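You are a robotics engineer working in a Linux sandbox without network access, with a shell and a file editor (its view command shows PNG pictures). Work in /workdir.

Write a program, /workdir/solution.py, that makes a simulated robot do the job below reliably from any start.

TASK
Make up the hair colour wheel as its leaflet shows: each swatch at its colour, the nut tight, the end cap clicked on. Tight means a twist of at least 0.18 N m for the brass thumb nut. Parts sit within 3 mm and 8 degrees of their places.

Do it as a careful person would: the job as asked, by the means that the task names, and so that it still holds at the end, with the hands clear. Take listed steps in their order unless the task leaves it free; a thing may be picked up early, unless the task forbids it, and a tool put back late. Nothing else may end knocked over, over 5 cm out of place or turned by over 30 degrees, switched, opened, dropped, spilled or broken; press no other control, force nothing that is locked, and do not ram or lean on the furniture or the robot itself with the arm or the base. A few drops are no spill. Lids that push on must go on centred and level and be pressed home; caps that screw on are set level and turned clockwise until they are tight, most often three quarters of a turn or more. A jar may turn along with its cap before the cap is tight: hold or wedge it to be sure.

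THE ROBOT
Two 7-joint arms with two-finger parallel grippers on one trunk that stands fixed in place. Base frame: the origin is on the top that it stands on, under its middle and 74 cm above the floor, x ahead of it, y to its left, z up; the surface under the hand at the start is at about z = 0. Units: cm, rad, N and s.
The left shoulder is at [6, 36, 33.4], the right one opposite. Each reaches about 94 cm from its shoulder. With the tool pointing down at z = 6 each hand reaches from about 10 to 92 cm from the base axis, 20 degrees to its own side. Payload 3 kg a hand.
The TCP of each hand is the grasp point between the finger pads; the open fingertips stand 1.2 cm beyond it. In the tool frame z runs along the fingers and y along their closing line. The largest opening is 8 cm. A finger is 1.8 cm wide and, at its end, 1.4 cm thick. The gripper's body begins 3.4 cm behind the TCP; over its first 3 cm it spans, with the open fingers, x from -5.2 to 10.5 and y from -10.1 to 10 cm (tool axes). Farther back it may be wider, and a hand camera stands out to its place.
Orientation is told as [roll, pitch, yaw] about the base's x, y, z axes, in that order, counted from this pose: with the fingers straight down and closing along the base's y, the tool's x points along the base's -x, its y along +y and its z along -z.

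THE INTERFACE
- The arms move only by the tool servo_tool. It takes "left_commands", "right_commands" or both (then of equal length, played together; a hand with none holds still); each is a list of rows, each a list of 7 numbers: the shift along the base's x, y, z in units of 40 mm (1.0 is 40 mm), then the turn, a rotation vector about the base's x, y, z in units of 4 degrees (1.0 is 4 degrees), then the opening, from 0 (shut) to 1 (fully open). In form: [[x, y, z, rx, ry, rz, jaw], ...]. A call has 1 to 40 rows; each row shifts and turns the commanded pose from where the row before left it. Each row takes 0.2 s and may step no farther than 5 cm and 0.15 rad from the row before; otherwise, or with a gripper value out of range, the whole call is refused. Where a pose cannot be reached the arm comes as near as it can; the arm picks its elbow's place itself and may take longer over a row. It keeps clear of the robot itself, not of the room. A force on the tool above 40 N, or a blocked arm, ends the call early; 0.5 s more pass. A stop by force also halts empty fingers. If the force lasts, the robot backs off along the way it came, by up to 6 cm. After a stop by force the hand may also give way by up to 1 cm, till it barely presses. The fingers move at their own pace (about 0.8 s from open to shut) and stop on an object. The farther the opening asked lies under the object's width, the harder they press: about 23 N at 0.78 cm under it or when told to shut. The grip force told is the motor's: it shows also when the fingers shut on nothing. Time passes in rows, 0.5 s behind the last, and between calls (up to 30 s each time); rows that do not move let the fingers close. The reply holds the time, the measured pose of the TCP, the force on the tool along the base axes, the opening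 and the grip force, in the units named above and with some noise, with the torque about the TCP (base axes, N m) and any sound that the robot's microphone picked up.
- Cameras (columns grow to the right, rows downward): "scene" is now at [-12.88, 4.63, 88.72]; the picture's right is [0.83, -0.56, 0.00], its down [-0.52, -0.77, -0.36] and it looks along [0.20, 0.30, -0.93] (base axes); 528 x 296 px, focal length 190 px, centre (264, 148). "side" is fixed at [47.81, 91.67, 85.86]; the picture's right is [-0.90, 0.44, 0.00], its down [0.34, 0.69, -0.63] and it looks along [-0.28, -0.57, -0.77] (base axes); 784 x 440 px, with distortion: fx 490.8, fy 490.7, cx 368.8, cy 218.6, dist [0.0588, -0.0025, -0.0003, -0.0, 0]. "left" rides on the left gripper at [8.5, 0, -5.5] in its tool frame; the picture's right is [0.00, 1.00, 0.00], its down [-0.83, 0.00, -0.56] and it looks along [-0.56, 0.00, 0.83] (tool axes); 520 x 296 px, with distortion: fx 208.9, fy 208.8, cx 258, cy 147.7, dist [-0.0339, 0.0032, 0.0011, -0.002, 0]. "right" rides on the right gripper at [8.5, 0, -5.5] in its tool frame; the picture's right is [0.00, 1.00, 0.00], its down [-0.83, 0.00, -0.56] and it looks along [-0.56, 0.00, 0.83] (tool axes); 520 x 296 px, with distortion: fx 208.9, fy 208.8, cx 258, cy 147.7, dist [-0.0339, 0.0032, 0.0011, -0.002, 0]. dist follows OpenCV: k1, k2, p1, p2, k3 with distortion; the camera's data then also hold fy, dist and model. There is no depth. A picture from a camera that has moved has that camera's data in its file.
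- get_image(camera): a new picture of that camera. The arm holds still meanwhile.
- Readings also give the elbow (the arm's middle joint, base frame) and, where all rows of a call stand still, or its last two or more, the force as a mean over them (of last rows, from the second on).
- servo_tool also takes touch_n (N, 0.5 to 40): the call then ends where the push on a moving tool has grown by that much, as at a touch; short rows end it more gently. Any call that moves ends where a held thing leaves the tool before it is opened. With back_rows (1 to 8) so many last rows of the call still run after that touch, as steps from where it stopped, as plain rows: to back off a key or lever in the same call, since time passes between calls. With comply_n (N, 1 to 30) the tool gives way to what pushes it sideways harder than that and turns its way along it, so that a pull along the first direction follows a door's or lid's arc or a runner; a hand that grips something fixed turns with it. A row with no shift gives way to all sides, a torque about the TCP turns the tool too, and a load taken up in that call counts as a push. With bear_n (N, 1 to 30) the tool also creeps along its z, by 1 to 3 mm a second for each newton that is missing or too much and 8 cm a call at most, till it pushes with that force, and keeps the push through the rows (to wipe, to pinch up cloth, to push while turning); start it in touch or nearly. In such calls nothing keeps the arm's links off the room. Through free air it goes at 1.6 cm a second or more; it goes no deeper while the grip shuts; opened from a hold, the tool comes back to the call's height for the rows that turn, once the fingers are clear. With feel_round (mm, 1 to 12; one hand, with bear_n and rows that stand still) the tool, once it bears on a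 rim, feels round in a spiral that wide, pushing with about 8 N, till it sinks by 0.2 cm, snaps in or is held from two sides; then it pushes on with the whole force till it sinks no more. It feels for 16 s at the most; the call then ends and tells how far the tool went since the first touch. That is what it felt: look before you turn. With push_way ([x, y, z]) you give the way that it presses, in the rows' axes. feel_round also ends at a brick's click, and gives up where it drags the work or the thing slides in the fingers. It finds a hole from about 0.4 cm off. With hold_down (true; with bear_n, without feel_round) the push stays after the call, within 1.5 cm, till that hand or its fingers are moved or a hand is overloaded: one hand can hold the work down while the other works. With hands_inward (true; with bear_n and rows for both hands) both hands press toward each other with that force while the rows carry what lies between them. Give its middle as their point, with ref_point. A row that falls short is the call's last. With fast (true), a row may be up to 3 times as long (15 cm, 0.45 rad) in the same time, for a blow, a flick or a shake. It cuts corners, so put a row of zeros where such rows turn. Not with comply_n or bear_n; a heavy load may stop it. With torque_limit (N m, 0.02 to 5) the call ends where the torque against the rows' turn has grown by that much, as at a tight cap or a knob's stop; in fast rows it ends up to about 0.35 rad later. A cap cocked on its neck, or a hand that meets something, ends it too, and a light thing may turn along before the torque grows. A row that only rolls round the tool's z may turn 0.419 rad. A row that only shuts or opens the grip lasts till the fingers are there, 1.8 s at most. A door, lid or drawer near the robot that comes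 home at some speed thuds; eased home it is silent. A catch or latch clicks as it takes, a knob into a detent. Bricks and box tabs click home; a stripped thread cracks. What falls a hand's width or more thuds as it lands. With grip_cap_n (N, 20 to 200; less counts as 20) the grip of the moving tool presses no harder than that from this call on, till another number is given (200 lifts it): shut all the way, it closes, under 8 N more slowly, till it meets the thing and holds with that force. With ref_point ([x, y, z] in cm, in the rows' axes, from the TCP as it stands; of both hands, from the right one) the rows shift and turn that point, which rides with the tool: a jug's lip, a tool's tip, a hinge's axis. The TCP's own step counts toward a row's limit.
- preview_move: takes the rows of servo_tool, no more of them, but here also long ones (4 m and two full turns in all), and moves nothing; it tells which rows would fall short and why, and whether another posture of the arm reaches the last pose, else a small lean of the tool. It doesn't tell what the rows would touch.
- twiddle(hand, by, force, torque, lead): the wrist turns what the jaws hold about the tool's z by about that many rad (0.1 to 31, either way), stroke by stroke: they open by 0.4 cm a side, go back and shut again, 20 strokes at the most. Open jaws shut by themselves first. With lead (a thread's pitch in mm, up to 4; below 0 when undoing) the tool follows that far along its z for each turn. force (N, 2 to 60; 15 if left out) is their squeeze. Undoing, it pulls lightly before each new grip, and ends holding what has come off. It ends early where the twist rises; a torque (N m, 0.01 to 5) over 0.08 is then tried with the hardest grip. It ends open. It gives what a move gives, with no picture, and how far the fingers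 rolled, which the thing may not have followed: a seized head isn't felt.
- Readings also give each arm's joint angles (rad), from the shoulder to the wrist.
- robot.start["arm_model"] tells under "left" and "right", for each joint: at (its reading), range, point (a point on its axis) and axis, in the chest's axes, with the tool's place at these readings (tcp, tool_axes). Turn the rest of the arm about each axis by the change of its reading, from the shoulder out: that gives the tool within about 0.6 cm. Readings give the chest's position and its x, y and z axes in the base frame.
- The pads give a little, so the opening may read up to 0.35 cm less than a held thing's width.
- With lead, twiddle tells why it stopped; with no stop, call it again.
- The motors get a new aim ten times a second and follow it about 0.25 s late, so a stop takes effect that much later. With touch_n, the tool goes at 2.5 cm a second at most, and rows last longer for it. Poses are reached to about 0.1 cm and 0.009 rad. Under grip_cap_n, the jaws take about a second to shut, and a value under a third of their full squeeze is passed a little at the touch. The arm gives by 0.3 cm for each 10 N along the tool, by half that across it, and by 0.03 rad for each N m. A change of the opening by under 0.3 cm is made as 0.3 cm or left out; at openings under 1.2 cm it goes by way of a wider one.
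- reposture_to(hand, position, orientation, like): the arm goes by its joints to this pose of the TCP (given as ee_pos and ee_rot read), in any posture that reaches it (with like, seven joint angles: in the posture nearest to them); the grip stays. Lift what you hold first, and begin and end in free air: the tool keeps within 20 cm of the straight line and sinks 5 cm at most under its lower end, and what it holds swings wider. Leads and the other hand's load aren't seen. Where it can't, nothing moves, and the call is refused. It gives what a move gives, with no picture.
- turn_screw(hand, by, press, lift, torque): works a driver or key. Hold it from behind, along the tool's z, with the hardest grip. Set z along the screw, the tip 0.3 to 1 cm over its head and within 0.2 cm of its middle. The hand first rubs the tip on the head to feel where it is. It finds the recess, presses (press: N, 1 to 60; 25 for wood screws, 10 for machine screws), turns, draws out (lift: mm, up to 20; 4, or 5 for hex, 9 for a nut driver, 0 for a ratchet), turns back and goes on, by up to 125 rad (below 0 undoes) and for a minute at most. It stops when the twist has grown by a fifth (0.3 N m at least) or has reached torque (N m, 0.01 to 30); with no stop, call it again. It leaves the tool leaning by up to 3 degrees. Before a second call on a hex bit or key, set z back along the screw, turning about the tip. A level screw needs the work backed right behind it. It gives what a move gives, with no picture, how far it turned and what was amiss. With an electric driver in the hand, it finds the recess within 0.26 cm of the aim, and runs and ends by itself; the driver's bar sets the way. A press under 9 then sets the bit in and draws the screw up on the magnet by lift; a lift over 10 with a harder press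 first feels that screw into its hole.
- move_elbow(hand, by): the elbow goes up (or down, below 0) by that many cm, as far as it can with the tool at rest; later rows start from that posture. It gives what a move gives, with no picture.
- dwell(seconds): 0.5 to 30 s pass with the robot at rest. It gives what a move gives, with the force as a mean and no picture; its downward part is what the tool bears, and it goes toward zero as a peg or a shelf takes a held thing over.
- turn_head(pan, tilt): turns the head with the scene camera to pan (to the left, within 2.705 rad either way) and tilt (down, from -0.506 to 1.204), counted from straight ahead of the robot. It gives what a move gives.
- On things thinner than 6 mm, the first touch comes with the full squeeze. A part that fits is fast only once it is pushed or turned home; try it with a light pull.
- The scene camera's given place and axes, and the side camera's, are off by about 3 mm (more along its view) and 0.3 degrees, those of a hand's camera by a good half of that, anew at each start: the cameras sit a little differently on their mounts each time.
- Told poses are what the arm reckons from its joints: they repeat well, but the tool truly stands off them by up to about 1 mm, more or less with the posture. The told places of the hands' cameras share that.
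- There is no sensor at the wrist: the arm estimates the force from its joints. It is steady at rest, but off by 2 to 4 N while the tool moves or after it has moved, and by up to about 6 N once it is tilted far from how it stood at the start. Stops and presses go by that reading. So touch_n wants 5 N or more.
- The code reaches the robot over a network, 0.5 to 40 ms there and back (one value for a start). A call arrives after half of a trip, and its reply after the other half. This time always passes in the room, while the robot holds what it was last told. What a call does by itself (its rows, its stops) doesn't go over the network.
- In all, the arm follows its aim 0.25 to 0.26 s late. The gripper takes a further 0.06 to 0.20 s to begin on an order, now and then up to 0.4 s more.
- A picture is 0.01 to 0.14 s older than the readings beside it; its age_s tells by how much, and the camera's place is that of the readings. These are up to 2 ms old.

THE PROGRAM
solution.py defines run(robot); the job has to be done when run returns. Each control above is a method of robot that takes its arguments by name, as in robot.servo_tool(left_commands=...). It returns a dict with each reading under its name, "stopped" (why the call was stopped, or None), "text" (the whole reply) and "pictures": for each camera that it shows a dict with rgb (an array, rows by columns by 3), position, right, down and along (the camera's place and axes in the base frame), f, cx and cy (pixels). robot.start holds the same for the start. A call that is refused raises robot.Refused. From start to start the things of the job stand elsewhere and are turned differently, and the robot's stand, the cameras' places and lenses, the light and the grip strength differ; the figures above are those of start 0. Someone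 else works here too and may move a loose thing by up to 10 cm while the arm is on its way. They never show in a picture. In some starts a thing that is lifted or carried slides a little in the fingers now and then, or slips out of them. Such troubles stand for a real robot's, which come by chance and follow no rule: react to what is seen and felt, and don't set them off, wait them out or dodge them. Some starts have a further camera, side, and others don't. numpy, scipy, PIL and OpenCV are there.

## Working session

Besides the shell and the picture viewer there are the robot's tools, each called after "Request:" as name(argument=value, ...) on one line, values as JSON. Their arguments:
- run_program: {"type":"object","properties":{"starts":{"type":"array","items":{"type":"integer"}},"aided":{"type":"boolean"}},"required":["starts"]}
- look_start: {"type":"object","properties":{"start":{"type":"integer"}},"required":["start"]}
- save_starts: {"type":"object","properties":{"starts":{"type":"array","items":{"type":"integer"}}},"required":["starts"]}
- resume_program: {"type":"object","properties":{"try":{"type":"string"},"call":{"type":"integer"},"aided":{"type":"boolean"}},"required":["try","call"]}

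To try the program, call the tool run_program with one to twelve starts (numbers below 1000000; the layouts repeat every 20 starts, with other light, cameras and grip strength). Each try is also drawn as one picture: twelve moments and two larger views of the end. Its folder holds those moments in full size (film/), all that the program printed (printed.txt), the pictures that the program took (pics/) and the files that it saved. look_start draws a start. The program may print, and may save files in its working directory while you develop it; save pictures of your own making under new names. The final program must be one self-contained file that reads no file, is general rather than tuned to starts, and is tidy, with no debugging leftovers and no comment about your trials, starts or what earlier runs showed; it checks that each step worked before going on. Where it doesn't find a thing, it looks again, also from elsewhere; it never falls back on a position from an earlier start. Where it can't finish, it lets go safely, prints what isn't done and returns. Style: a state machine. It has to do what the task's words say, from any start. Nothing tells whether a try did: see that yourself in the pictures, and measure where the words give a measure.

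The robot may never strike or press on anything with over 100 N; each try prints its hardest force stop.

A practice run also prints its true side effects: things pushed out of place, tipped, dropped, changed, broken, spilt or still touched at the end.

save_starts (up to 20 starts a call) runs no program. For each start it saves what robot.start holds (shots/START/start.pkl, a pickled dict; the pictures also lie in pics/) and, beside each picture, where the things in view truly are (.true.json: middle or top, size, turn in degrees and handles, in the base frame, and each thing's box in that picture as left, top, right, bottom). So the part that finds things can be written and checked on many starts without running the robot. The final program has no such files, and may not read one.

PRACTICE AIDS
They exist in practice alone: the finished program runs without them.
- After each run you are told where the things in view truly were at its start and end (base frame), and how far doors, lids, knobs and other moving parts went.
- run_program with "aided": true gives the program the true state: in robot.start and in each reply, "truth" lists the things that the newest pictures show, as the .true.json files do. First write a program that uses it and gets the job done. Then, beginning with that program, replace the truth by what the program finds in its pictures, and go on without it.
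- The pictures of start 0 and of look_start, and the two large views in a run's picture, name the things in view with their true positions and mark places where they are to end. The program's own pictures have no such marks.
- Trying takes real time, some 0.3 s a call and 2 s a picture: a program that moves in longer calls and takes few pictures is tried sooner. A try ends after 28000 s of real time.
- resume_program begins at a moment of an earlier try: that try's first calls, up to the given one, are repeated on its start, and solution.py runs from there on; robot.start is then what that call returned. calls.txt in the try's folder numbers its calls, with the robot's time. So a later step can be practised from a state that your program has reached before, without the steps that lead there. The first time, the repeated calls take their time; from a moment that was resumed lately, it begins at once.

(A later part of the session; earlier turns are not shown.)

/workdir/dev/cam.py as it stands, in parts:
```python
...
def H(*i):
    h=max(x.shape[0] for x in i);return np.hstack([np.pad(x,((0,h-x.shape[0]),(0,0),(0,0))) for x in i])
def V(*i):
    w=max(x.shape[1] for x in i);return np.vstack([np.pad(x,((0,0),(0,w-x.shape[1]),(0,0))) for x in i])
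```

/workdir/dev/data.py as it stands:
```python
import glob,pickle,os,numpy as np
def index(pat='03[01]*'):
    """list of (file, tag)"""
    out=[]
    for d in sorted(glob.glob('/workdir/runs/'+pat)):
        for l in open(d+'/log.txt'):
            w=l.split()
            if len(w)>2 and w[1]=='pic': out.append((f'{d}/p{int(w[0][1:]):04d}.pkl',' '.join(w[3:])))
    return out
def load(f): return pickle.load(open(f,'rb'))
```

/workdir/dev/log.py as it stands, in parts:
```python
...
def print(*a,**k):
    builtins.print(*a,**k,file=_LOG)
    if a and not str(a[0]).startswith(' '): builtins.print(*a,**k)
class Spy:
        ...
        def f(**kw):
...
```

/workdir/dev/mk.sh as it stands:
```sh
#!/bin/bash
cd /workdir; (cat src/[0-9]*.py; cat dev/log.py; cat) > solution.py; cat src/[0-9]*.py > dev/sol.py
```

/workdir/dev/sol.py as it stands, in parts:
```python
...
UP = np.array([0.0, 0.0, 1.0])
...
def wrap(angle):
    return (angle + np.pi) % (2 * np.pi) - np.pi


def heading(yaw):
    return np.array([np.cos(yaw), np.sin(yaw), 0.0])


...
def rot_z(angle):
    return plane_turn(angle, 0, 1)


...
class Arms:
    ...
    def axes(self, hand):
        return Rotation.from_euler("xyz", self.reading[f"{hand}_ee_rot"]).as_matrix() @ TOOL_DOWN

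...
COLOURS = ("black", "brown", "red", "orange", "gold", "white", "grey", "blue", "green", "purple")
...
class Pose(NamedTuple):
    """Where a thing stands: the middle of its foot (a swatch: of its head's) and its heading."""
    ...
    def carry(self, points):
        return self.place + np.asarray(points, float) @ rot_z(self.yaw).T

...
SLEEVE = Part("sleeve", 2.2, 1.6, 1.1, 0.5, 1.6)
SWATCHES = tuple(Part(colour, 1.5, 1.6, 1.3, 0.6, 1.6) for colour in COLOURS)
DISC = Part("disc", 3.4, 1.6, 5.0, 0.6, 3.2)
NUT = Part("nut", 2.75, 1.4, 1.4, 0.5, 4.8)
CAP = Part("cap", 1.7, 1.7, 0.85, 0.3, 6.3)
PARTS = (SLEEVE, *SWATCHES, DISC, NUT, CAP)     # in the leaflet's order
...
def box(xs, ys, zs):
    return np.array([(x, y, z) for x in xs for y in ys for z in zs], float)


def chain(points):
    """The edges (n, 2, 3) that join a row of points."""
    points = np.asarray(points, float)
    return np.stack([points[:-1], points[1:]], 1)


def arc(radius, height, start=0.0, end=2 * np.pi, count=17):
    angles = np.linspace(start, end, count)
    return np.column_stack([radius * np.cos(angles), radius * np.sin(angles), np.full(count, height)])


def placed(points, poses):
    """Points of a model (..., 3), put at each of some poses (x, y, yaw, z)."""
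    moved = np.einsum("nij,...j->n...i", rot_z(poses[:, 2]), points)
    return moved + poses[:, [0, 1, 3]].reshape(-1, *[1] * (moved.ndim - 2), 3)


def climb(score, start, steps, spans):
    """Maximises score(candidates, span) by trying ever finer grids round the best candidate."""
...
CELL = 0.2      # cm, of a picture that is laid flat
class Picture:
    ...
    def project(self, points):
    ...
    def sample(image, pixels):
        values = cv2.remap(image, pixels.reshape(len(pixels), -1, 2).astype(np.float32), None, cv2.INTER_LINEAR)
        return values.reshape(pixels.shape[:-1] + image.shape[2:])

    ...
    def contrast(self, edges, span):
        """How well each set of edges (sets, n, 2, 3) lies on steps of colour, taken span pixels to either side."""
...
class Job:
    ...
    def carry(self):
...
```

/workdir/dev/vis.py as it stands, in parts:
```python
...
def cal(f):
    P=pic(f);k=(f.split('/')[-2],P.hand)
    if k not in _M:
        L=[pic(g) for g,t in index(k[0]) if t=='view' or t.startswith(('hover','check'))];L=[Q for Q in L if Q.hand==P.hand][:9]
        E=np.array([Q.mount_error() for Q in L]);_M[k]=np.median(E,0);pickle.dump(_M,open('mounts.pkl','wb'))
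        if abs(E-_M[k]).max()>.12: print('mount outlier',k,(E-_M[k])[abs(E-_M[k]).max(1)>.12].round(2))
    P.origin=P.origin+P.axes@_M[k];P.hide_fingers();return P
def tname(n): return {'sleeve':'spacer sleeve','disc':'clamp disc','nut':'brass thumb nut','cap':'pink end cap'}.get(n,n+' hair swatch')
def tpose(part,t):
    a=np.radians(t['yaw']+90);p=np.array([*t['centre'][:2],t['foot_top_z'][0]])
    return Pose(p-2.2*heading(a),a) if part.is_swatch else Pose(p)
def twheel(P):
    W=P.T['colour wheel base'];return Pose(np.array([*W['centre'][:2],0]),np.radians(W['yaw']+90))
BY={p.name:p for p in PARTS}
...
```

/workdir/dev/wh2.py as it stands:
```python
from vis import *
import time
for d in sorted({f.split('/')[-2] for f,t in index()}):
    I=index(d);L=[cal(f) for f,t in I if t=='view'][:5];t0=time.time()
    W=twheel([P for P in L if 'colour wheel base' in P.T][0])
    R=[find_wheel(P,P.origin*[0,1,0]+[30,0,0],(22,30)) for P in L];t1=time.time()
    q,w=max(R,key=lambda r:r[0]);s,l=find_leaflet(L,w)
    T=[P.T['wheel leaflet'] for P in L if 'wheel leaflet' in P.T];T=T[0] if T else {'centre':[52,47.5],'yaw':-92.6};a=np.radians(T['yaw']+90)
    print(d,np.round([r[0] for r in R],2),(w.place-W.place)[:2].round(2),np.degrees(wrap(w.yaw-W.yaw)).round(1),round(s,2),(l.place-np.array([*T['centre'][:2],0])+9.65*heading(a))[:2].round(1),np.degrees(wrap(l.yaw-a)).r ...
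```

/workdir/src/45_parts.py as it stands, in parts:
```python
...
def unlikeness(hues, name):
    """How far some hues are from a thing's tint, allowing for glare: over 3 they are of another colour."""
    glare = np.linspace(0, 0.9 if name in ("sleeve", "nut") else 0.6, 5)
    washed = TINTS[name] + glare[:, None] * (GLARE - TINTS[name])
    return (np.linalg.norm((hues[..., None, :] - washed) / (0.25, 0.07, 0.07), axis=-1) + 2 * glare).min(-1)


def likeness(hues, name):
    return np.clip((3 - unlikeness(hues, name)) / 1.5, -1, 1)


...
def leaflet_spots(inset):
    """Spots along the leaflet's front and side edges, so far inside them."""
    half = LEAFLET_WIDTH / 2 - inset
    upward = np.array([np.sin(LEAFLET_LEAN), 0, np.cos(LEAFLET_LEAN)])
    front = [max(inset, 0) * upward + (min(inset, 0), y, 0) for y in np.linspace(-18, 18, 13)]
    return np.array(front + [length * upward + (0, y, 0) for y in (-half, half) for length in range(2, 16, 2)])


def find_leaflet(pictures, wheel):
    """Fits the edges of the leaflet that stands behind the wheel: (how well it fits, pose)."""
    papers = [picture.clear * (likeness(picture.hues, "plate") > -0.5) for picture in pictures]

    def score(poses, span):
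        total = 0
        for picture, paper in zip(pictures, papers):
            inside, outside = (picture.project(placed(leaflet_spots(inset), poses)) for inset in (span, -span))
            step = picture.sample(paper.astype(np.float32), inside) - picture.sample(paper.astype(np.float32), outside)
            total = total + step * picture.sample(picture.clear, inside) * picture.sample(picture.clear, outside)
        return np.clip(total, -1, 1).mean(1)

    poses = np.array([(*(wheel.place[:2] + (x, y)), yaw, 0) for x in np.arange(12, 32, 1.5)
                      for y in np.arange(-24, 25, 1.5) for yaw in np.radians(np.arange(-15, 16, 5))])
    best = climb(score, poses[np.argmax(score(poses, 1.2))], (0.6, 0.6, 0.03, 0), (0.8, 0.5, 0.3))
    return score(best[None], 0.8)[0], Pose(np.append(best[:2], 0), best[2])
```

View /workdir/dev/a.png

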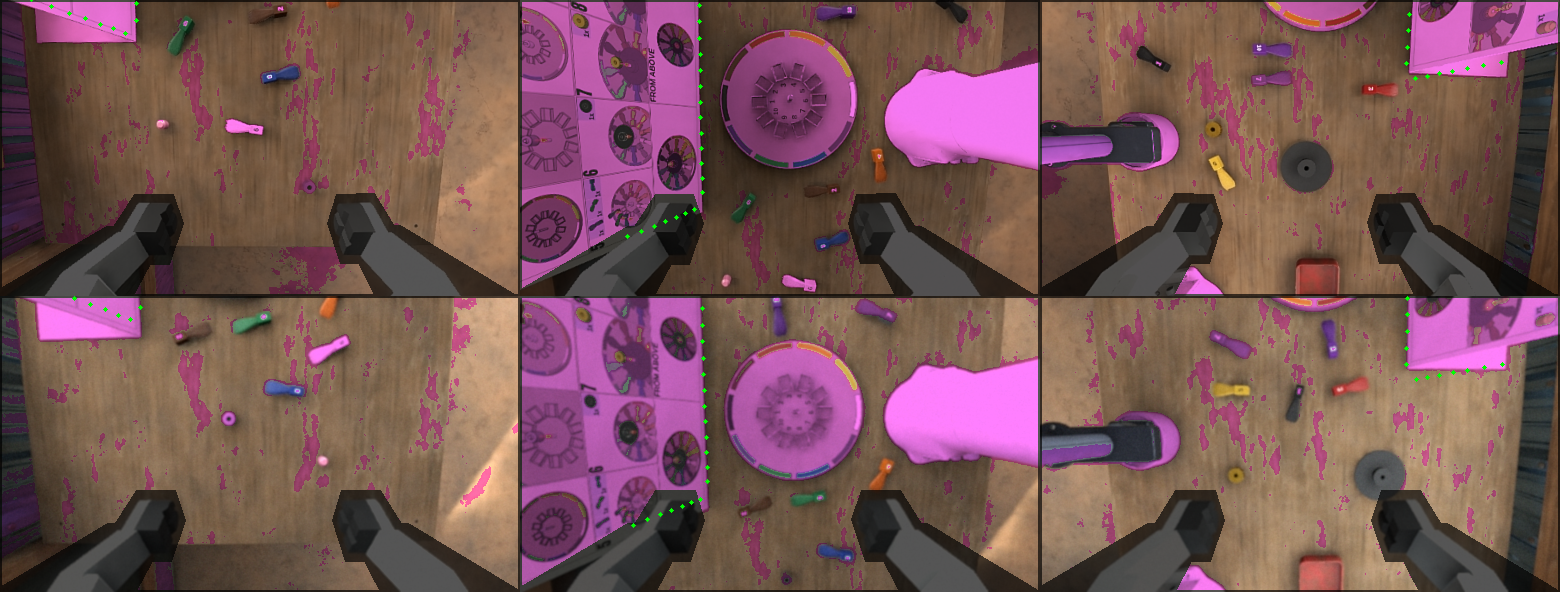

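```bash
cd /workdir; python3 - <<'E'
s=open('/workdir/src/45_parts.py').read()
s=s.replace('''    return np.array(front + [length * upward + (0, y, 0) for y in (-half, half) for length in range(2, 16, 2)])''','''    sides = [length * way + (0, y, 0) for way in (upward, heading(0)) for y in (-half, half) for length in (2, 4, 6, 8)]
    return np.array(front + sides)''')
s=s.replace('''    papers = [picture.clear * (likeness(picture.hues, "plate") > -0.5) for picture in pictures]''','''    papers = [picture.clear * (unlikeness(picture.hues, "white") < 2) for picture in pictures]''')
s=s.replace("paper.astype(np.float32)","paper")
s+='''

def drum(*rings):
    return np.vstack([arc(radius, height)[:-1] for radius, height in rings])


def tuft(*sections):
    """A stretch of hair through some sections (x, half width, bottom, top)."""
    return np.vstack([box((x,), (-half, half), (bottom, top)) for x, half, bottom, top in sections])


class Shape(NamedTuple):
    solids: tuple       # the corners of convex pieces
    creases: np.ndarray  # edges on top
    spots: np.ndarray   # where its colour shows
    size: float         # how far it reaches from its middle
    middle: float = 0.0  # along its heading


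def round_shape(solids, circles, spots):
    return Shape(tuple(drum(*rings) for rings in solids), np.vstack([chain(arc(*circle)) for circle in circles]),
                 arc(*spots)[:-1], solids[0][0][0])


SWATCH_SHAPE = Shape(
    (box((-1.2, 1.2), (-0.72, 0.72), (0, 1.6)),
     tuft((1.2, 0.47, 0.5, 1.2), (4.4, 1.15, 0.15, 0.6), (5.55, 0.85, 0.0, 0.25))),
    chain([(1.2, 0.72, 1.6), (-1.2, 0.72, 1.6), (-1.2, -0.72, 1.6), (1.2, -0.72, 1.6), (1.2, 0.72, 1.6)]),
    np.vstack([box((-0.85, 0.85), (-0.3, 0, 0.3), (1.6,)), box((1.9,), (-0.2, 0.2), (1.05,)),
               box((2.8,), (-0.4, 0, 0.4), (0.85,)), box((3.7, 4.6), (-0.5, 0, 0.5), (0.55,))]),
    3.5, 2.2)
SHAPES = {SLEEVE: round_shape([[(1.1, 0), (1.1, 1.6)]], [(1.1, 1.6), (0.44, 1.6)], (0.77, 1.6)),
          DISC: round_shape([[(5, 0), (5, 0.4)], [(1.7, 0.4), (1.7, 1.6)]], [(1.7, 1.6), (0.44, 1.6)], (3.8, 0.4)),
          NUT: round_shape([[(1.4, 0), (1.4, 1.4)]], [(1.35, 1.4), (0.42, 1.4)], (0.9, 1.4)),
          CAP: round_shape([[(0.85, 0), (0.85, 1.35), (0.5, 1.7)]], [(0.5, 1.7)], (0.4, 1.6))}
SHAPES |= {part: SWATCH_SHAPE for part in SWATCHES}


class Sighting(NamedTuple):
    doubt: float
    part: Part
    pose: Pose
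    picture: Picture


def standing_out(picture):
    """1 where a picture differs from the table, -1 where it shows the table, 0 where it is hidden."""
    difference = np.linalg.norm(picture.hues / (0.35, 0.05, 0.06), axis=2).astype(np.float32)
    threshold = np.maximum(1.4, 0.35 * cv2.dilate(difference, np.ones((5, 5))))
    return np.clip(3 * (difference / threshold - 1), -1, 1) * picture.clear


def blobs(picture, marks, middle, reach):
    """The places and half widths of what stands out."""
    flat, grid = picture.flat(marks, middle + 0.7 * UP, reach)
    solid = cv2.GaussianBlur(np.where(flat == 0, -0.2, flat), (0, 0), 0.4 / CELL) > -0.1
    depth = cv2.GaussianBlur(cv2.distanceTransform(solid.astype(np.uint8), cv2.DIST_L2, 5) * CELL, (0, 0), 1)
    peaks = (depth == cv2.dilate(depth, np.ones((15, 15)))) & (depth > 0.35) & (depth < 6.5)
    return zip(grid[peaks] - 0.7 * UP, depth[peaks])


def match(picture, marks, shape, near, reach):
    """The pose near a place at which a shape best covers what stands out, and no more: (fit, pose)."""
    count = round((shape.size + 2.8) / CELL)
    level = near + 0.7 * UP
    flat, _ = picture.flat(marks, level, count * CELL + reach)
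    best = (-np.inf, None)
    for yaw in np.radians(np.arange(0, 360, 10) if shape.middle else [0]):
        pose = Pose(near - shape.middle * heading(yaw), yaw)
        stencil = np.zeros((2 * count + 1,) * 2, np.uint8)
        for corners in shape.solids:
            rays = pose.carry(corners) - picture.origin
            cells = (picture.origin + rays * (level - picture.origin)[2] / rays[:, 2:] - level) / CELL + count
            cv2.fillConvexPoly(stencil, cv2.convexHull(cells[:, 1::-1].round().astype(np.int32)), 1)
        away = cv2.distanceTransform(1 - stencil, cv2.DIST_L2, 3) * CELL
        fringe = (away > 0.1) & (away < 0.8)
        kernel = stencil / stencil.sum() - fringe / fringe.sum()
        fits = cv2.matchTemplate(flat, kernel.astype(np.float32), cv2.TM_CCORR) / 2
        if fits.max() > best[0]:
            shift = (np.unravel_index(fits.argmax(), fits.shape) - np.array(fits.shape) // 2) * CELL
            best = (fits.max(), Pose(pose.place + np.append(shift, 0), yaw))
    return best


def colour_of(picture, shape, pose):
    """The hues of a thing where it has least glare; None if it is mostly hidden."""
    pixels = picture.project(pose.carry(shape.spots))
    hues = picture.sample(picture.hues, pixels)[picture.sample(picture.clear, pixels) == 1]
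    if len(hues) < 0.6 * len(pixels):
        return None
    return np.median(hues[np.argsort(hues[:, 0])[:len(hues) // 2]], 0)


def sight_parts(picture, middle, reach):
    """Every way of taking something that stands out within reach of a place for one of the parts."""
    marks = standing_out(picture)
    sightings = []
    for place, depth in blobs(picture, marks, middle, reach):
        for parts in [[DISC]] if depth > 2.4 else [SWATCHES, [SLEEVE], [NUT], [CAP]]:
            shape = SHAPES[parts[0]]
            fit, pose = match(picture, marks, shape, place, 1.0 + shape.middle)
            hues = colour_of(picture, shape, pose)
            if fit > 0.3 and hues is not None:
                sightings += [Sighting(unlikeness(hues, part.name) / 8 + 1 - fit, part, pose, picture) for part in parts]
    return sightings
'''
open('/workdir/src/45_parts.py','w').write(s)
E
echo | dev/mk.sh; cd dev; python3 wh2.py | cut -d']' -f3-; cat > pt.py <<'E'
from vis import *
import time,sys
R=[]
for d in sorted({f.split('/')[-2] for f,t in index()}):
    I=index(d);L=[cal(f) for f,t in I if t=='view'][:5];t0=time.time()
    W=twheel([P for P in L if 'colour wheel base' in P.T][0]);T={}
    for P in L: T|=P.T
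    S=[s for P in L for s in sight_parts(P,P.origin*[0,1,0]+[27,0,0],(35,30))]
    out=[]
    for p in PARTS:
        t=tpose(p,T[tname(p.name)]);mid=lambda q:q.carry([SHAPES[p].middle,0,0])
        M=[s for s in S if s.part==p and abs(s.pose.place[1]-W.place[1])<57]
        good=[s for s in M if np.linalg.norm(mid(s.pose)-mid(t))<1.5];bad=[s for s in M if np.linalg.norm(mid(s.pose)-mid(t))>=3]
        g=min(good,key=lambda s:s.doubt,default=None);b=min(bad,key=lambda s:s.doubt,default=None)
        R.append((p.name,g.doubt if g else 9,b.doubt if b else 9,np.linalg.norm(g.pose.place-t.place) if g else 9,abs(wrap(g.pose.yaw-t.yaw)) if g else 9))
        if g is None or g.doubt>.55 or b and b.doubt<g.doubt+.15 or R[-1][3]>.7: print(d,p.name,np.round(R[-1][1:],2),t.place,b and b.pose.place,g and g.picture.f[-9:])
print(time.time()-t0)
for p in PARTS:
    A=np.array([r[1:] for r in R if r[0]==p.name]);print(p.name,'good',np.percentile(A[:,0],[0,50,100]).round(2),'bad',A[:,1].min().round(2),'err',np.percentile(A[:,2],[50,100]).round(2),np.percentile(A[:,3],[50,100]).round(2))
E
python3 pt.py
```

```text
 0.2 0.85 [ 0.2 -0.3] 0.0 [18.  2.] 1.6 0.3
 0.4 0.86 [0.2 0.1] 0.3 [18.  7.] 1.5 0.3
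 -0.4 0.83 [ 0.  -0.1] -0.3 [17.  1.] 1.6 0.3
 0.2 0.97 [ 0.3 -0.2] 0.4 [20. -2.] 1.6 0.3
 -0.4 0.97 [-0.2 -0.1] 0.0 [16.  9.] 1.6 0.3
 -0.1 0.81 [ 0.3 -0. ] 0.0 [15. -2.] 1.5 0.3
 0.1 0.8 [0.3 0.1] 0.0 [17. -2.] 1.6 0.3
 -0.1 0.93 [0. 0.] -1.1 [18. -2.] 1.6 0.3
 -0.2 0.92 [-0.1 -0. ] -0.1 [ 18. -11.] 1.6 0.3
 -0.4 0.93 [ 0.1 -0. ] -0.7 [20.  7.] 1.5 0.3
 -0.4 0.99 [0.3 0.1] -0.1 [17. -5.] 1.5 0.3
 -0.2 0.89 [ 0.2 -0.1] 0.6 [19.  9.] 1.5 0.3
030_start18 black [0.73 0.44 0.2  0.16] [ 11.38 -19.56   0.  ] [ 20.    -21.069   0.   ] p0016.pkl
030_start18 red [0.39 0.92 4.16 3.07] [ 21.277 -28.436   0.   ] [35.433 17.713  0.   ] p0016.pkl
030_start18 gold [0.42 0.86 4.1  3.  ] [ 18.466 -40.454   0.   ] [ 24.448 -43.779   0.   ] p0021.pkl
030_start4 sleeve [0.35 0.44 0.24 0.  ] [17.2 81.9  0. ] [25.8   11.613  0.   ] p0006.pkl
030_start4 black [0.39 0.44 0.25 0.02] [ 2.886 14.067  0.   ] [21.033 11.231  0.   ] p0012.pkl
030_start4 red [0.57 0.92 0.25 0.02] [41.2    9.462  0.   ] [23.033 49.706  0.   ] p0012.pkl
030_start4 gold [0.4  0.74 4.03 3.05] [12.47  -4.306  0.   ] [15.967  2.995  0.   ] p0012.pkl
030_start6 sleeve [0.31 0.44 0.31 0.  ] [14.2 45.9  0. ] [11.6   -2.198  0.   ] p0010.pkl
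030_start6 orange [0.31 0.88 4.2  3.04] [17.73  36.212  0.   ] [32.448 36.142  0.   ] p0010.pkl
030_start6 nut [0.35 0.46 0.25 0.  ] [  8.  -21.2   0. ] [ 29.    -18.442   0.   ] p0016.pkl
031_start0 sleeve [0.43 0.46 0.17 0.  ] [21.9 46.9  0. ] [21.8    9.501  0.   ] p0008.pkl
031_start0 gold [0.47 0.97 3.87 2.93] [14.234 -2.266  0.   ] [32.315 50.047  0.   ] p0011.pkl
031_start1 black [0.37 0.37 0.25 0.03] [ 6.694 20.821  0.   ] [18.333 16.617  0.   ] p0011.pkl
031_start1 orange [0.34 0.84 4.13 3.11] [17.572 46.335  0.   ] [40.9   54.289  0.   ] p0008.pkl
031_start1 gold [0.3  0.84 4.18 3.04] [11.293 -0.08   0.   ] [23.4    6.969  0.   ] p0011.pkl
031_start1 white [0.33 0.54 4.11 3.09] [ 5.595 62.156  0.   ] [18.333 16.617  0.   ] p0006.pkl
031_start11 sleeve [0.39 0.45 0.05 0.  ] [32.2 69.7  0. ] [18.    15.747  0.   ] p0006.pkl
031_start11 black [0.35 0.46 0.14 0.05] [28.043  8.304  0.   ] [14.095 18.152  0.   ] p0011.pkl
031_start11 orange [0.39 0.83 4.16 2.97] [12.648 45.833  0.   ] [40.867 55.204  0.   ] p0008.pkl
031_start11 white [0.47 0.62 0.29 0.1 ] [12.023 56.236  0.   ] [14.095 18.152  0.   ] p0006.pkl
031_start11 green [0.28 0.95 4.19 3.07] [25.865 51.968  0.   ] [14.095 18.152  0.   ] p0008.pkl
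031_start3 sleeve [0.32 0.43 0.51 0.  ] [46.2  9.3  0. ] [ 23.8   -23.579   0.   ] p0012.pkl
031_start3 black [0.23 0.38 0.1  0.03] [ 12.301 -21.723   0.   ] [ 24.033 -23.797   0.   ] p0015.pkl
031_start3 gold [0.39 0.98 4.43 3.04] [ 24.124 -37.87    0.   ] [ 18.7   -44.441   0.   ] p0020.pkl
031_start3 white [0.37 0.48 0.14 0.  ] [19.933 25.448  0.   ] [ 57.4   -37.628   0.   ] p0009.pkl
031_start5 sleeve [0.33 0.41 0.28 0.  ] [ 4.2 48.1  0. ] [19.6   17.079  0.   ] p0009.pkl
031_start5 black [0.22 0.34 0.19 0.05] [17.416  8.268  0.   ] [15.333 15.727  0.   ] p0012.pkl
031_start5 grey [0.22 0.51 4.25 3.07] [19.415 16.906  0.   ] [17.633  8.461  0.   ] p0012.pkl
031_start7 sleeve [0.54 0.56 0.46 0.  ] [49.6 53.8  0. ] [18.6   65.176  0.   ] p0006.pkl
031_start9 sleeve [0.37 0.46 0.31 0.  ] [18.3 28.   0. ] [ 12.4  -22.27   0.  ] p0009.pkl
031_start9 black [0.29 0.37 0.22 0.07] [ 22.965 -35.432   0.   ] [ 12.267 -22.223   0.   ] p0015.pkl
031_start9 red [0.26 0.92 4.05 3.04] [ 34.365 -40.868   0.   ] [43.305  8.6    0.   ] p0020.pkl
031_start9 orange [9.   0.82 9.   9.  ] [  4.884 -13.08    0.   ] [43.305  8.6    0.   ] None
031_start9 white [0.4  0.53 0.14 0.  ] [17.918 14.367  0.   ] [66.8   14.939  0.   ] p0012.pkl
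031_start9 green [0.3  0.96 4.22 3.05] [40.906 15.63   0.   ] [ 12.267 -22.223   0.   ] p0012.pkl
2.410536050796509
sleeve good [0.23 0.32 0.54] bad 0.39 err [0.23 0.51] [0. 0.]
black good [0.17 0.26 0.73] bad 0.34 err [0.2  0.33] [0.03 0.16]
brown good [0.25 0.3  0.35] bad 0.65 err [0.23 0.5 ] [0.03 0.07]
red good [0.23 0.31 0.57] bad 0.77 err [0.24 4.16] [0.07 3.07]
orange good [0.26 0.37 9.  ] bad 0.69 err [0.31 9.  ] [0.06 9.  ]
gold good [0.21 0.32 0.47] bad 0.74 err [0.4  4.43] [0.08 3.05]
white good [0.24 0.36 0.47] bad 0.48 err [0.24 4.11] [0.06 3.09]
grey good [0.19 0.27 0.33] bad 0.47 err [0.19 4.25] [0.05 3.07]
blue good [0.23 0.32 0.37] bad 0.74 err [0.23 0.44] [0.07 0.09]
green good [0.22 0.28 0.35] bad 0.74 err [0.29 4.22] [0.05 3.07]
purple good [0.19 0.28 0.35] bad 0.93 err [0.17 0.51] [0.05 0.09]
disc good [0.1  0.16 0.21] bad 0.83 err [0.19 0.33] [0. 0.]
nut good [0.17 0.23 0.38] bad 0.46 err [0.23 0.44] [0. 0.]
cap good [0.21 0.28 0.33] bad 0.87 err [0.2  0.51] [0. 0.]
```

```bash
cd /workdir/dev; cat > sv.py <<'E'
from vis import *
from cam import H,V
import sys
O=[]
for f,n in [a.split(':') for a in sys.argv[1:]]:
    P=cal(f'/workdir/runs/{f}.pkl');p=BY[n];t=tpose(p,P.T[tname(n)]);sh=SHAPES[p];c=P.project(t.carry([sh.middle,0,.8])).astype(int)
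    h=int(max(22,1100/np.linalg.norm(P.origin-t.place)*(sh.size+1)/5));lo=np.maximum(c-h,0);sc=190/(2*h);m=standing_out(P);ims=[]
    for src in (P.data['rgb'][...,::-1],np.dstack([(m*127+128).astype(np.uint8)]*3)):
        im=cv2.resize(src[lo[1]:lo[1]+2*h,lo[0]:lo[0]+2*h],None,fx=sc,fy=sc,interpolation=cv2.INTER_CUBIC)
        if ims:
            for s in sh.solids: cv2.polylines(im,[cv2.convexHull(((P.project(t.carry(s))-lo+.5)*sc).astype(np.int32))],True,(0,0,255),1)
        ims.append(im)
    O.append(H(*ims))
cv2.imwrite('a.png',V(*[H(*O[i:i+4]) for i in range(0,len(O),4)]))
E
python3 sv.py 030_start18/p0016:black 030_start18/p0016:red 030_start18/p0021:gold 030_start4/p0012:red 030_start6/p0010:orange 031_start1/p0006:white 031_start11/p0008:green 031_start5/p0012:grey 031_start7/p0006:sleeve 031_start0/p0008:sleeve 031_start9/p0015:orange 031_start1/p0008:brown
```

```text
(no output)
```

View /workdir/dev/a.png

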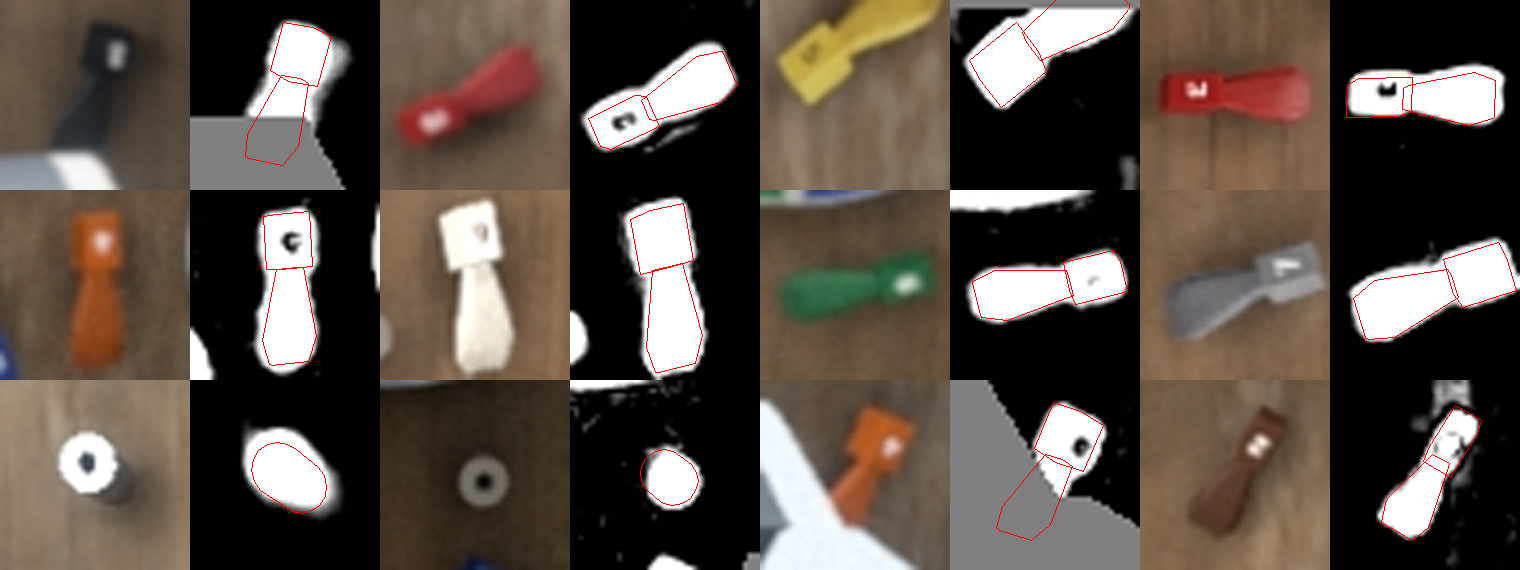

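```bash
cd /workdir; python3 - <<'E'
s=open('/workdir/src/45_parts.py').read()
a=s.index('def standing_out')
s=s[:a]+'''def standing_out(picture):
    """1 where a picture differs from the table, -1 where it shows the table, 0 where it is hidden."""
    difference = np.linalg.norm(picture.hues / (0.35, 0.05, 0.06), axis=2).astype(np.float32)
    threshold = np.maximum(1.4, 0.4 * cv2.dilate(difference, np.ones((5, 5))))
    marks = np.clip(3 * (difference / threshold - 1), -1, 1)
    return cv2.morphologyEx(marks, cv2.MORPH_CLOSE, np.ones((3, 3))) * picture.clear


def blobs(picture, marks, middle, reach):
    """The places and half widths of what stands out."""
    flat, grid = picture.flat(marks, middle + 0.7 * UP, reach)
    solid = cv2.GaussianBlur(np.where(flat == 0, -0.2, flat), (0, 0), 0.4 / CELL) > -0.1
    depth = cv2.GaussianBlur(cv2.distanceTransform(solid.astype(np.uint8), cv2.DIST_L2, 5) * CELL, (0, 0), 1)
    peaks = (depth == cv2.dilate(depth, np.ones((15, 15)))) & (depth > 0.35) & (depth < 6.5)
    return zip(grid[peaks] - 0.7 * UP, depth[peaks])


def matches(picture, marks, shape, near, reach):
    """Where a shape best covers what stands out near a place, and no more, either way round: (fit, pose)."""
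    count = round((shape.size + 2.8) / CELL)
    level = near + 0.7 * UP
    flat, _ = picture.flat(marks, level, count * CELL + reach)
    found = []
    for yaw in np.radians(np.arange(0, 360, 10) if shape.middle else [0]):
        pose = Pose(near - shape.middle * heading(yaw), yaw)
        stencil = np.zeros((2 * count + 1,) * 2, np.uint8)
        for corners in shape.solids:
            rays = pose.carry(corners) - picture.origin
            cells = (picture.origin + rays * (level - picture.origin)[2] / rays[:, 2:] - level) / CELL + count
            cv2.fillConvexPoly(stencil, cv2.convexHull(cells[:, 1::-1].round().astype(np.int32)), 1)
        away = cv2.distanceTransform(1 - stencil, cv2.DIST_L2, 3) * CELL
        fringe = (away > 0.1) & (away < 0.8)
        kernel = stencil / stencil.sum() - fringe / fringe.sum()
        fits = cv2.matchTemplate(flat, kernel.astype(np.float32), cv2.TM_CCORR) / 2
        shift = (np.unravel_index(fits.argmax(), fits.shape) - np.array(fits.shape) // 2) * CELL
        found.append((fits.max(), Pose(pose.place + np.append(shift, 0), yaw)))
    found.sort(key=lambda entry: -entry[0])
    return found[:1] + [entry for entry in found if np.cos(entry[1].yaw - found[0][1].yaw) < 0][:1]


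def oddness(picture, parts, pose):
    """How unlike each of some parts of one shape a thing is, by its colour and the mark on its top."""
    pixels = picture.project(pose.carry(SHAPES[parts[0]].spots))
    hues = picture.sample(picture.hues, pixels)[picture.sample(picture.clear, pixels) == 1]
    if len(hues) < 0.6 * len(pixels):
        return np.full(len(parts), np.inf)
    unglared = np.median(hues[np.argsort(hues[:, 0])[:len(hues) // 2]], 0)
    middle = picture.sample(picture.hues, picture.project(pose.carry(MARK_SPOTS + parts[0].height * UP)))[:, 0]
    light, dark = middle.max() - np.median(middle), np.median(middle) - middle.min()
    marks = [1.0 if part == CAP else dark if part.name in DARK_MARKS else light for part in parts]
    return np.array([unlikeness(unglared, part.name) / 8 + max(0.2 - mark, 0) for part, mark in zip(parts, marks)])


def outline(picture, shape, pose):
    """The edges by which a shape shows at a pose, in its own frame."""
    pixels = [picture.project(pose.carry(corners)) for corners in shape.solids]
    edges = [shape.creases]
    for corners, own in zip(shape.solids, pixels):
        order = cv2.convexHull(own, returnPoints=False)[:, 0]
        rim = chain(corners[np.append(order, order[0])])
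        middles = picture.project(pose.carry(rim.mean(1))).tolist()
        edges.append(rim[[all(cv2.pointPolygonTest(cv2.convexHull(hull), middle, False) < 0
                              for hull in pixels if hull is not own) for middle in middles]])
    return np.vstack(edges)


def refine(picture, shape, pose):
    """Fits a shape's edges to a picture, from a pose that is nearly right."""
    edges = outline(picture, shape, pose)
    x, y, yaw, z = climb(lambda poses, span: picture.contrast(placed(edges, poses), span),
                         (*pose.place[:2], pose.yaw, pose.place[2]), (0.2, 0.2, 0.05 * bool(shape.middle), 0),
                         (2.5, 1.5, 1, 1, 1))
    return Pose(np.array([x, y, z]), yaw)


def sight_parts(picture, middle, reach):
    """Every way of taking something that stands out within reach of a place for one of the parts."""
    marks = standing_out(picture)
    sightings = []
    for place, depth in blobs(picture, marks, middle, reach):
        for parts in [[DISC]] if depth > 2.4 else [SWATCHES, [SLEEVE], [NUT], [CAP]]:
            shape = SHAPES[parts[0]]
            for fit, pose in matches(picture, marks, shape, place, 1.0 + shape.middle):
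                if fit > 0.35:
                    sightings += [Sighting(odd + 1 - fit, part, pose, picture)
                                  for part, odd in zip(parts, oddness(picture, parts, pose)) if odd < 0.7]
    return sightings
'''
s=s.replace('''SHAPES |= {part: SWATCH_SHAPE for part in SWATCHES}
''','''SHAPES |= {part: SWATCH_SHAPE for part in SWATCHES}
# A swatch bears its number on its head, and the other parts but the cap have a hole.
MARK_SPOTS = box(np.linspace(-0.75, 0.75, 9), np.linspace(-0.4, 0.4, 5), (0,))
DARK_MARKS = ("white", "gold", "sleeve", "disc", "nut")
''')
open('/workdir/src/45_parts.py','w').write(s)
E
echo | dev/mk.sh; cd dev; cat > hair.py <<'E'
from vis import *
L=[];I=index()
for f,t in I:
    w=t.split()
    if w[0]=='hover' and w[1] in COLOURS and w[1] not in('brown',):
        P=cal(f);T=P.T.get(tname(w[1]))
        if T and T['tilt']<3 and T['foot_top_z'][0]<.2:
            t=tpose(BY[w[1]],T)
            if np.linalg.norm(P.origin-t.place)<19: L.append((P,t))
L=L[::2];print(len(L))
def lens(*secs): return np.array([(x,h*np.cos(a),z+t*np.sin(a)) for x,h,z,t in secs for a in np.radians(np.arange(0,360,45))])
def shape(p):
    return SWATCH_SHAPE._replace(solids=(box((-p[0],p[0]),(-p[1],p[1]),(0,p[2])),lens((1.2,*p[3:6]),p[6:10],p[10:14])))
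p=np.array([1.2,.72,1.6, .47,.85,.35, 4.4,1.15,.4,.3, 5.55,.85,.15,.1])
def sc(q): 
    sh=shape(q);return np.mean([P.contrast(t.carry(outline(P,sh,t))[None],1.2)[0] for P,t in L])
for it in range(3):
    for j in range(len(p)):
        c=[p+np.eye(len(p))[j]*d*(.06 if it<2 else .03) for d in range(-3,4)];v=[sc(q) for q in c];p=c[np.argmax(v)]
    print(p,max(v))
E
time python3 hair.py
```

```text
61
[ 1.2   0.72  1.54  0.65  0.91  0.41  4.58  1.33  0.4   0.48  5.67  0.91  0.09 -0.08] 0.6791190744712504
[ 1.2   0.72  1.6   0.59  0.91  0.35  4.64  1.33  0.34  0.54  5.67  0.91  0.09 -0.08] 0.6821277407867296
[ 1.17  0.75  1.57  0.59  0.97  0.32  4.64  1.33  0.34  0.54  5.67  0.94  0.09 -0.08] 0.6852697682421105
real	0m9.170s
user	0m8.856s
sys	0m0.532s
```

```bash
cd /workdir; python3 - <<'E'
s=open('/workdir/src/45_parts.py').read()
a=s.index('def tuft');b=s.index('class Shape')
s=s[:a]+'''def tuft(*sections):
    """A stretch of hair through some oval sections (x, half width, height of the middle, half thickness)."""
    return np.array([(x, wide * np.cos(angle), z + thick * np.sin(angle))
                     for x, wide, z, thick in sections for angle in np.radians(np.arange(0, 360, 45))])


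'''+s[b:]
s=s.replace("tuft((1.2, 0.47, 0.5, 1.2), (4.4, 1.15, 0.15, 0.6), (5.55, 0.85, 0.0, 0.25))","tuft((1.2, 0.58, 0.93, 0.33), (4.6, 1.3, 0.42, 0.44), (5.65, 0.92, 0.12, 0.1))")
open('/workdir/src/45_parts.py','w').write(s)
E
echo | dev/mk.sh; cd dev; sed -i 's/g.doubt>.55 or b and b.doubt<g.doubt+.15/g.doubt>.5 or b and b.doubt<g.doubt+.05/' pt.py; python3 pt.py; cat > hv.py <<'E'
from vis import *
import sys
I=index();R=[]
for f,t in I:
    w=t.split()
    if w[0]!='hover': continue
    P=cal(f);p=BY[w[1]];T=P.T.get(tname(w[1]))
    if not T or T['tilt']>3 or T['foot_top_z'][0]>.2: continue
    t=tpose(p,T)
    if np.linalg.norm(P.origin-t.place)>19: continue
    S=[s for s in sight_parts(P,t.place,(8,8)) if s.part==p]
    if not S: print('none',f,p.name);continue
    s=min(S,key=lambda s:s.doubt);r=refine(P,SHAPES[p],s.pose)
    e=(r.place-t.place)@rot_z(np.arctan2(-P.axes[1,0],-P.axes[0,0]));da=np.degrees(wrap(r.yaw-t.yaw))*p.is_swatch
    R.append((p.name,s.doubt,e[0],e[1],da,f.split('/')[-2]+P.hand))
    if s.doubt>.5 or abs(e).max()>.2 or abs(da)>3: print(f[14:],p.name,round(s.doubt,2),e.round(2),round(da,1),(s.pose.place-t.place).round(2))
for p in PARTS:
    A=np.array([r[1:5] for r in R if r[0]==p.name]);print(p.name,len(A),np.median(A,0).round(2),(1.48*np.median(abs(A-np.median(A,0)),0)).round(2),abs(A).max(0).round(2))
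E
python3 hv.py
```

```text
030_start18 black [0.68 0.44 0.08 0.16] [ 11.38 -19.56   0.  ] [ 20.233 -21.628   0.   ] p0016.pkl
030_start4 black [0.37 0.4  0.25 0.02] [ 2.886 14.067  0.   ] [21.033 11.231  0.   ] p0012.pkl
030_start4 red [0.56 0.95 0.25 0.02] [41.2    9.462  0.   ] [23.033 49.881  0.   ] p0012.pkl
031_start1 black [0.38 0.37 0.21 0.03] [ 6.694 20.821  0.   ] [18.333 16.617  0.   ] p0008.pkl
031_start7 sleeve [0.52 0.6  0.22 0.  ] [49.6 53.8  0. ] [ 4.4   14.017  0.   ] p0006.pkl
031_start9 orange [9.   0.86 9.   9.  ] [  4.884 -13.08    0.   ] [43.305  8.6    0.   ] None
1.9941117763519287
sleeve good [0.23 0.33 0.52] bad 0.42 err [0.23 0.51] [0. 0.]
black good [0.18 0.29 0.68] bad 0.33 err [0.21 0.39] [0.03 0.16]
brown good [0.25 0.31 0.35] bad 0.6 err [0.25 0.5 ] [0.03 0.07]
red good [0.22 0.34 0.56] bad 0.67 err [0.23 0.42] [0.06 0.1 ]
orange good [0.19 0.31 9.  ] bad 0.68 err [0.23 9.  ] [0.04 9.  ]
gold good [0.18 0.29 0.45] bad 0.77 err [0.17 0.49] [0.05 0.1 ]
white good [0.19 0.31 0.47] bad 0.55 err [0.2  0.48] [0.05 0.1 ]
grey good [0.18 0.23 0.3 ] bad 0.54 err [0.19 0.49] [0.05 0.09]
blue good [0.2  0.27 0.37] bad 0.72 err [0.2  0.44] [0.07 0.09]
green good [0.23 0.29 0.33] bad 0.72 err [0.18 0.52] [0.05 0.09]
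purple good [0.18 0.23 0.33] bad 9.0 err [0.16 0.51] [0.05 0.09]
disc good [0.08 0.13 0.19] bad 1.0 err [0.19 0.33] [0. 0.]
nut good [0.2  0.25 0.39] bad 0.51 err [0.23 0.44] [0. 0.]
cap good [0.19 0.26 0.31] bad 0.86 err [0.2  0.51] [0. 0.]
030_start18/p0068.pkl brown 0.27 [0.12 0.33 0.  ] 3.6 [-0.37 -0.02  0.  ]
030_start2/p0080.pkl brown 0.36 [-0.05 -0.15  0.  ] -3.1 [0.17 0.18 0.  ]
030_start4/p0126.pkl brown 0.41 [-0.09  0.41  0.  ] -3.8 [-0.17  0.02  0.  ]
030_start4/p0146.pkl red 0.5 [-0.17  0.08  0.  ] -0.3 [0. 0. 0.]
none /workdir/runs/030_start4/p0170.pkl orange
030_start4/p0345.pkl purple 0.52 [-0.15 -0.05  0.  ] 0.5 [0. 0. 0.]
030_start6/p0044.pkl sleeve 0.5 [0.12 0.11 0.  ] 0.0 [0.2 0.  0. ]
030_start6/p0093.pkl brown 0.27 [0.03 0.45 0.  ] -5.9 [-0.15 -0.07  0.  ]
030_start6/p0154.pkl orange 0.59 [0.37 0.05 0.  ] 3.5 [-0.4  0.   0. ]
030_start6/p0160.pkl orange 1.07 [2.74 6.37 0.  ] 104.3 [0.61 6.89 0.  ]
030_start6/p0325.pkl green 0.6 [-0.11 -0.02  0.  ] 0.8 [ 0.07 -0.05  0.  ]
031_start0/p0024.pkl sleeve 0.67 [-0.01  0.04  0.  ] 0.0 [0. 0. 0.]
031_start0/p0063.pkl brown 0.42 [0.01 0.51 0.  ] -3.7 [-0.09  0.21  0.  ]
031_start0/p0096.pkl brown 0.38 [0.05 0.41 0.  ] -0.5 [-0.2  0.   0. ]
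031_start1/p0055.pkl black 0.32 [-0.23 -0.1   0.  ] 0.5 [0.02 0.03 0.  ]
031_start1/p0153.pkl brown 0.29 [0.07 0.41 0.  ] -5.4 [-0.1  -0.11  0.  ]
031_start12/p0070.pkl brown 0.44 [-0.08  0.35  0.  ] -4.4 [0.03 0.02 0.  ]
031_start12/p0089.pkl red 0.63 [4.33 0.28 0.  ] -172.7 [ 3.87 -1.75  0.  ]
031_start12/p0108.pkl orange 0.5 [3.67 0.22 0.  ] -174.0 [ 3.97 -0.98  0.  ]
031_start3/p0025.pkl sleeve 0.52 [-0.01 -0.02  0.  ] 0.0 [0. 0. 0.]
031_start3/p0124.pkl brown 0.37 [-0.19 -0.4   0.  ] -4.3 [ 0.02 -0.23  0.  ]
031_start3/p0155.pkl red 0.58 [ 0.01 -0.07  0.  ] -0.7 [0.03 0.22 0.  ]
031_start3/p0407.pkl nut 0.62 [-0.08 -0.03  0.  ] 0.0 [0. 0. 0.]
031_start3/p0415.pkl nut 0.58 [-0.13  0.06  0.  ] 0.0 [0.2 0.  0. ]
031_start7/p0329.pkl nut 0.5 [-0.03 -0.01  0.  ] 0.0 [0. 0. 0.]
031_start9/p0024.pkl sleeve 0.56 [-0.08  0.04  0.  ] 0.0 [-0.2  0.4  0. ]
031_start9/p0042.pkl sleeve 0.52 [-0.01 -0.01  0.  ] 0.0 [0. 0. 0.]
031_start9/p0086.pkl brown 0.37 [-0.06  0.32  0.  ] 1.1 [-0.09  0.3   0.  ]
031_start9/p0106.pkl red 0.58 [-0.09 -0.02  0.  ] 0.1 [ 0.23 -0.22  0.  ]
none /workdir/runs/031_start9/p0245.pkl gold
sleeve 18 [ 0.34 -0.03 -0.01  0.  ] [0.16 0.04 0.06 0.  ] [0.67 0.12 0.11 0.  ]
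black 15 [ 0.22  0.    0.   -0.18] [0.08 0.05 0.06 0.79] [0.32 0.23 0.1  1.04]
brown 13 [ 0.37  0.01  0.33 -3.12] [0.1  0.09 0.17 3.44] [0.44 0.2  0.51 5.94]
red 13 [ 0.4  -0.07 -0.   -0.28] [0.13 0.06 0.05 0.62] [  0.63   4.33   0.28 172.67]
orange 18 [ 0.36 -0.03  0.03  0.37] [0.13 0.07 0.07 0.68] [  1.07   3.67   6.37 173.96]
gold 14 [ 0.31 -0.04 -0.01  0.48] [0.13 0.05 0.06 0.42] [0.46 0.15 0.13 1.06]
white 12 [ 0.26 -0.   -0.01  0.04] [0.08 0.08 0.02 0.42] [0.34 0.13 0.09 1.06]
grey 12 [ 0.23 -0.02  0.01 -0.03] [0.07 0.09 0.06 1.07] [0.33 0.2  0.11 1.27]
blue 15 [ 0.31 -0.03 -0.    0.18] [0.05 0.05 0.11 0.36] [0.41 0.15 0.12 0.9 ]
green 9 [ 0.32 -0.01  0.    0.01] [0.06 0.07 0.04 0.61] [0.6  0.11 0.15 0.76]
purple 11 [ 0.24 -0.07 -0.01  0.22] [0.07 0.04 0.05 0.28] [0.52 0.2  0.11 0.96]
disc 11 [ 0.09 -0.06 -0.01  0.  ] [0.01 0.11 0.05 0.  ] [0.13 0.18 0.11 0.  ]
nut 13 [ 0.3  -0.04 -0.    0.  ] [0.05 0.04 0.04 0.  ] [0.62 0.13 0.07 0.  ]
cap 10 [ 0.21 -0.03  0.02  0.  ] [0.02 0.02 0.05 0.  ] [0.38 0.12 0.1  0.  ]
```

```bash
cd /workdir/dev; python3 sv.py 030_start4/p0170:orange 030_start6/p0160:orange 031_start12/p0089:red 031_start12/p0108:orange 031_start9/p0245:gold 031_start0/p0024:sleeve 031_start3/p0407:nut 030_start6/p0325:green 030_start6/p0093:brown 031_start0/p0063:brown 031_start1/p0153:brown 031_start1/p0055:black
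```

```text
(no output)
```

View /workdir/dev/a.png

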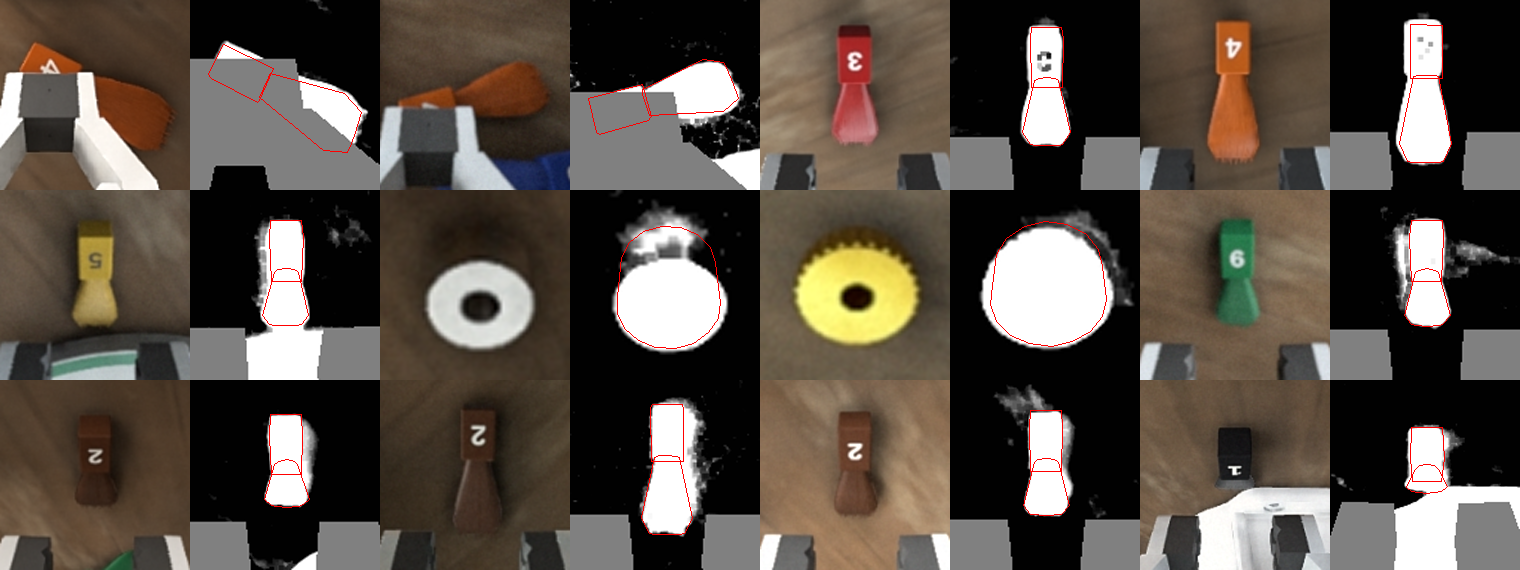

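```bash
cd /workdir/dev; cat > t.py <<'E'
from vis import *
for f,n in (('031_start12/p0089','red'),('031_start12/p0108','orange')):
    P=cal(f'/workdir/runs/{f}.pkl');p=BY[n];t=tpose(p,P.T[tname(n)]);m=standing_out(P);print(t)
    for pl,d in blobs(P,m,t.place,(8,8)):
        print(pl,d,[(round(f,2),q.place,round(q.yaw,2),oddness(P,[p],q)) for f,q in matches(P,m,SHAPES[p],pl,3.2)])
E
python3 t.py
```

```text
Pose(place=array([28.906, -0.07 ,  0.   ]), yaw=np.float64(-0.4363323129985824))
[28.706 -0.07   0.   ] 0.76197183 [(np.float32(0.82), array([28.639, -0.318,  0.   ]), np.float64(5.93), array([0.613])), (np.float32(0.6), array([32.373, -1.623,  0.   ]), np.float64(2.79), array([0.612]))]
[32.306 -1.67   0.   ] 1.1731406 [(np.float32(0.84), array([28.839, -0.318,  0.   ]), np.float64(5.93), array([0.532])), (np.float32(0.59), array([32.773, -1.823,  0.   ]), np.float64(2.79), array([0.212]))]
Pose(place=array([28.056, 43.995,  0.   ]), yaw=np.float64(-0.22689280275926285))
[28.256 43.795  0.   ] 0.85109144 [(np.float32(0.88), array([27.89 , 43.777,  0.   ]), np.float64(6.11), array([0.433])), (np.float32(0.73), array([32.023, 43.013,  0.   ]), np.float64(2.97), array([0.234]))]
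[30.456 35.995  0.   ] 2.4540224 [(np.float32(0.31), array([30.823, 37.377,  0.   ]), np.float64(3.32), array([1.265])), (np.float32(0.3), array([26.256, 37.195,  0.   ]), np.float64(0.0), array([1.927]))]
[32.056 42.995  0.   ] 1.2248785 [(np.float32(0.89), array([27.89 , 43.777,  0.   ]), np.float64(6.11), array([0.433])), (np.float32(0.67), array([32.023, 43.013,  0.   ]), np.float64(2.97), array([0.234]))]
```

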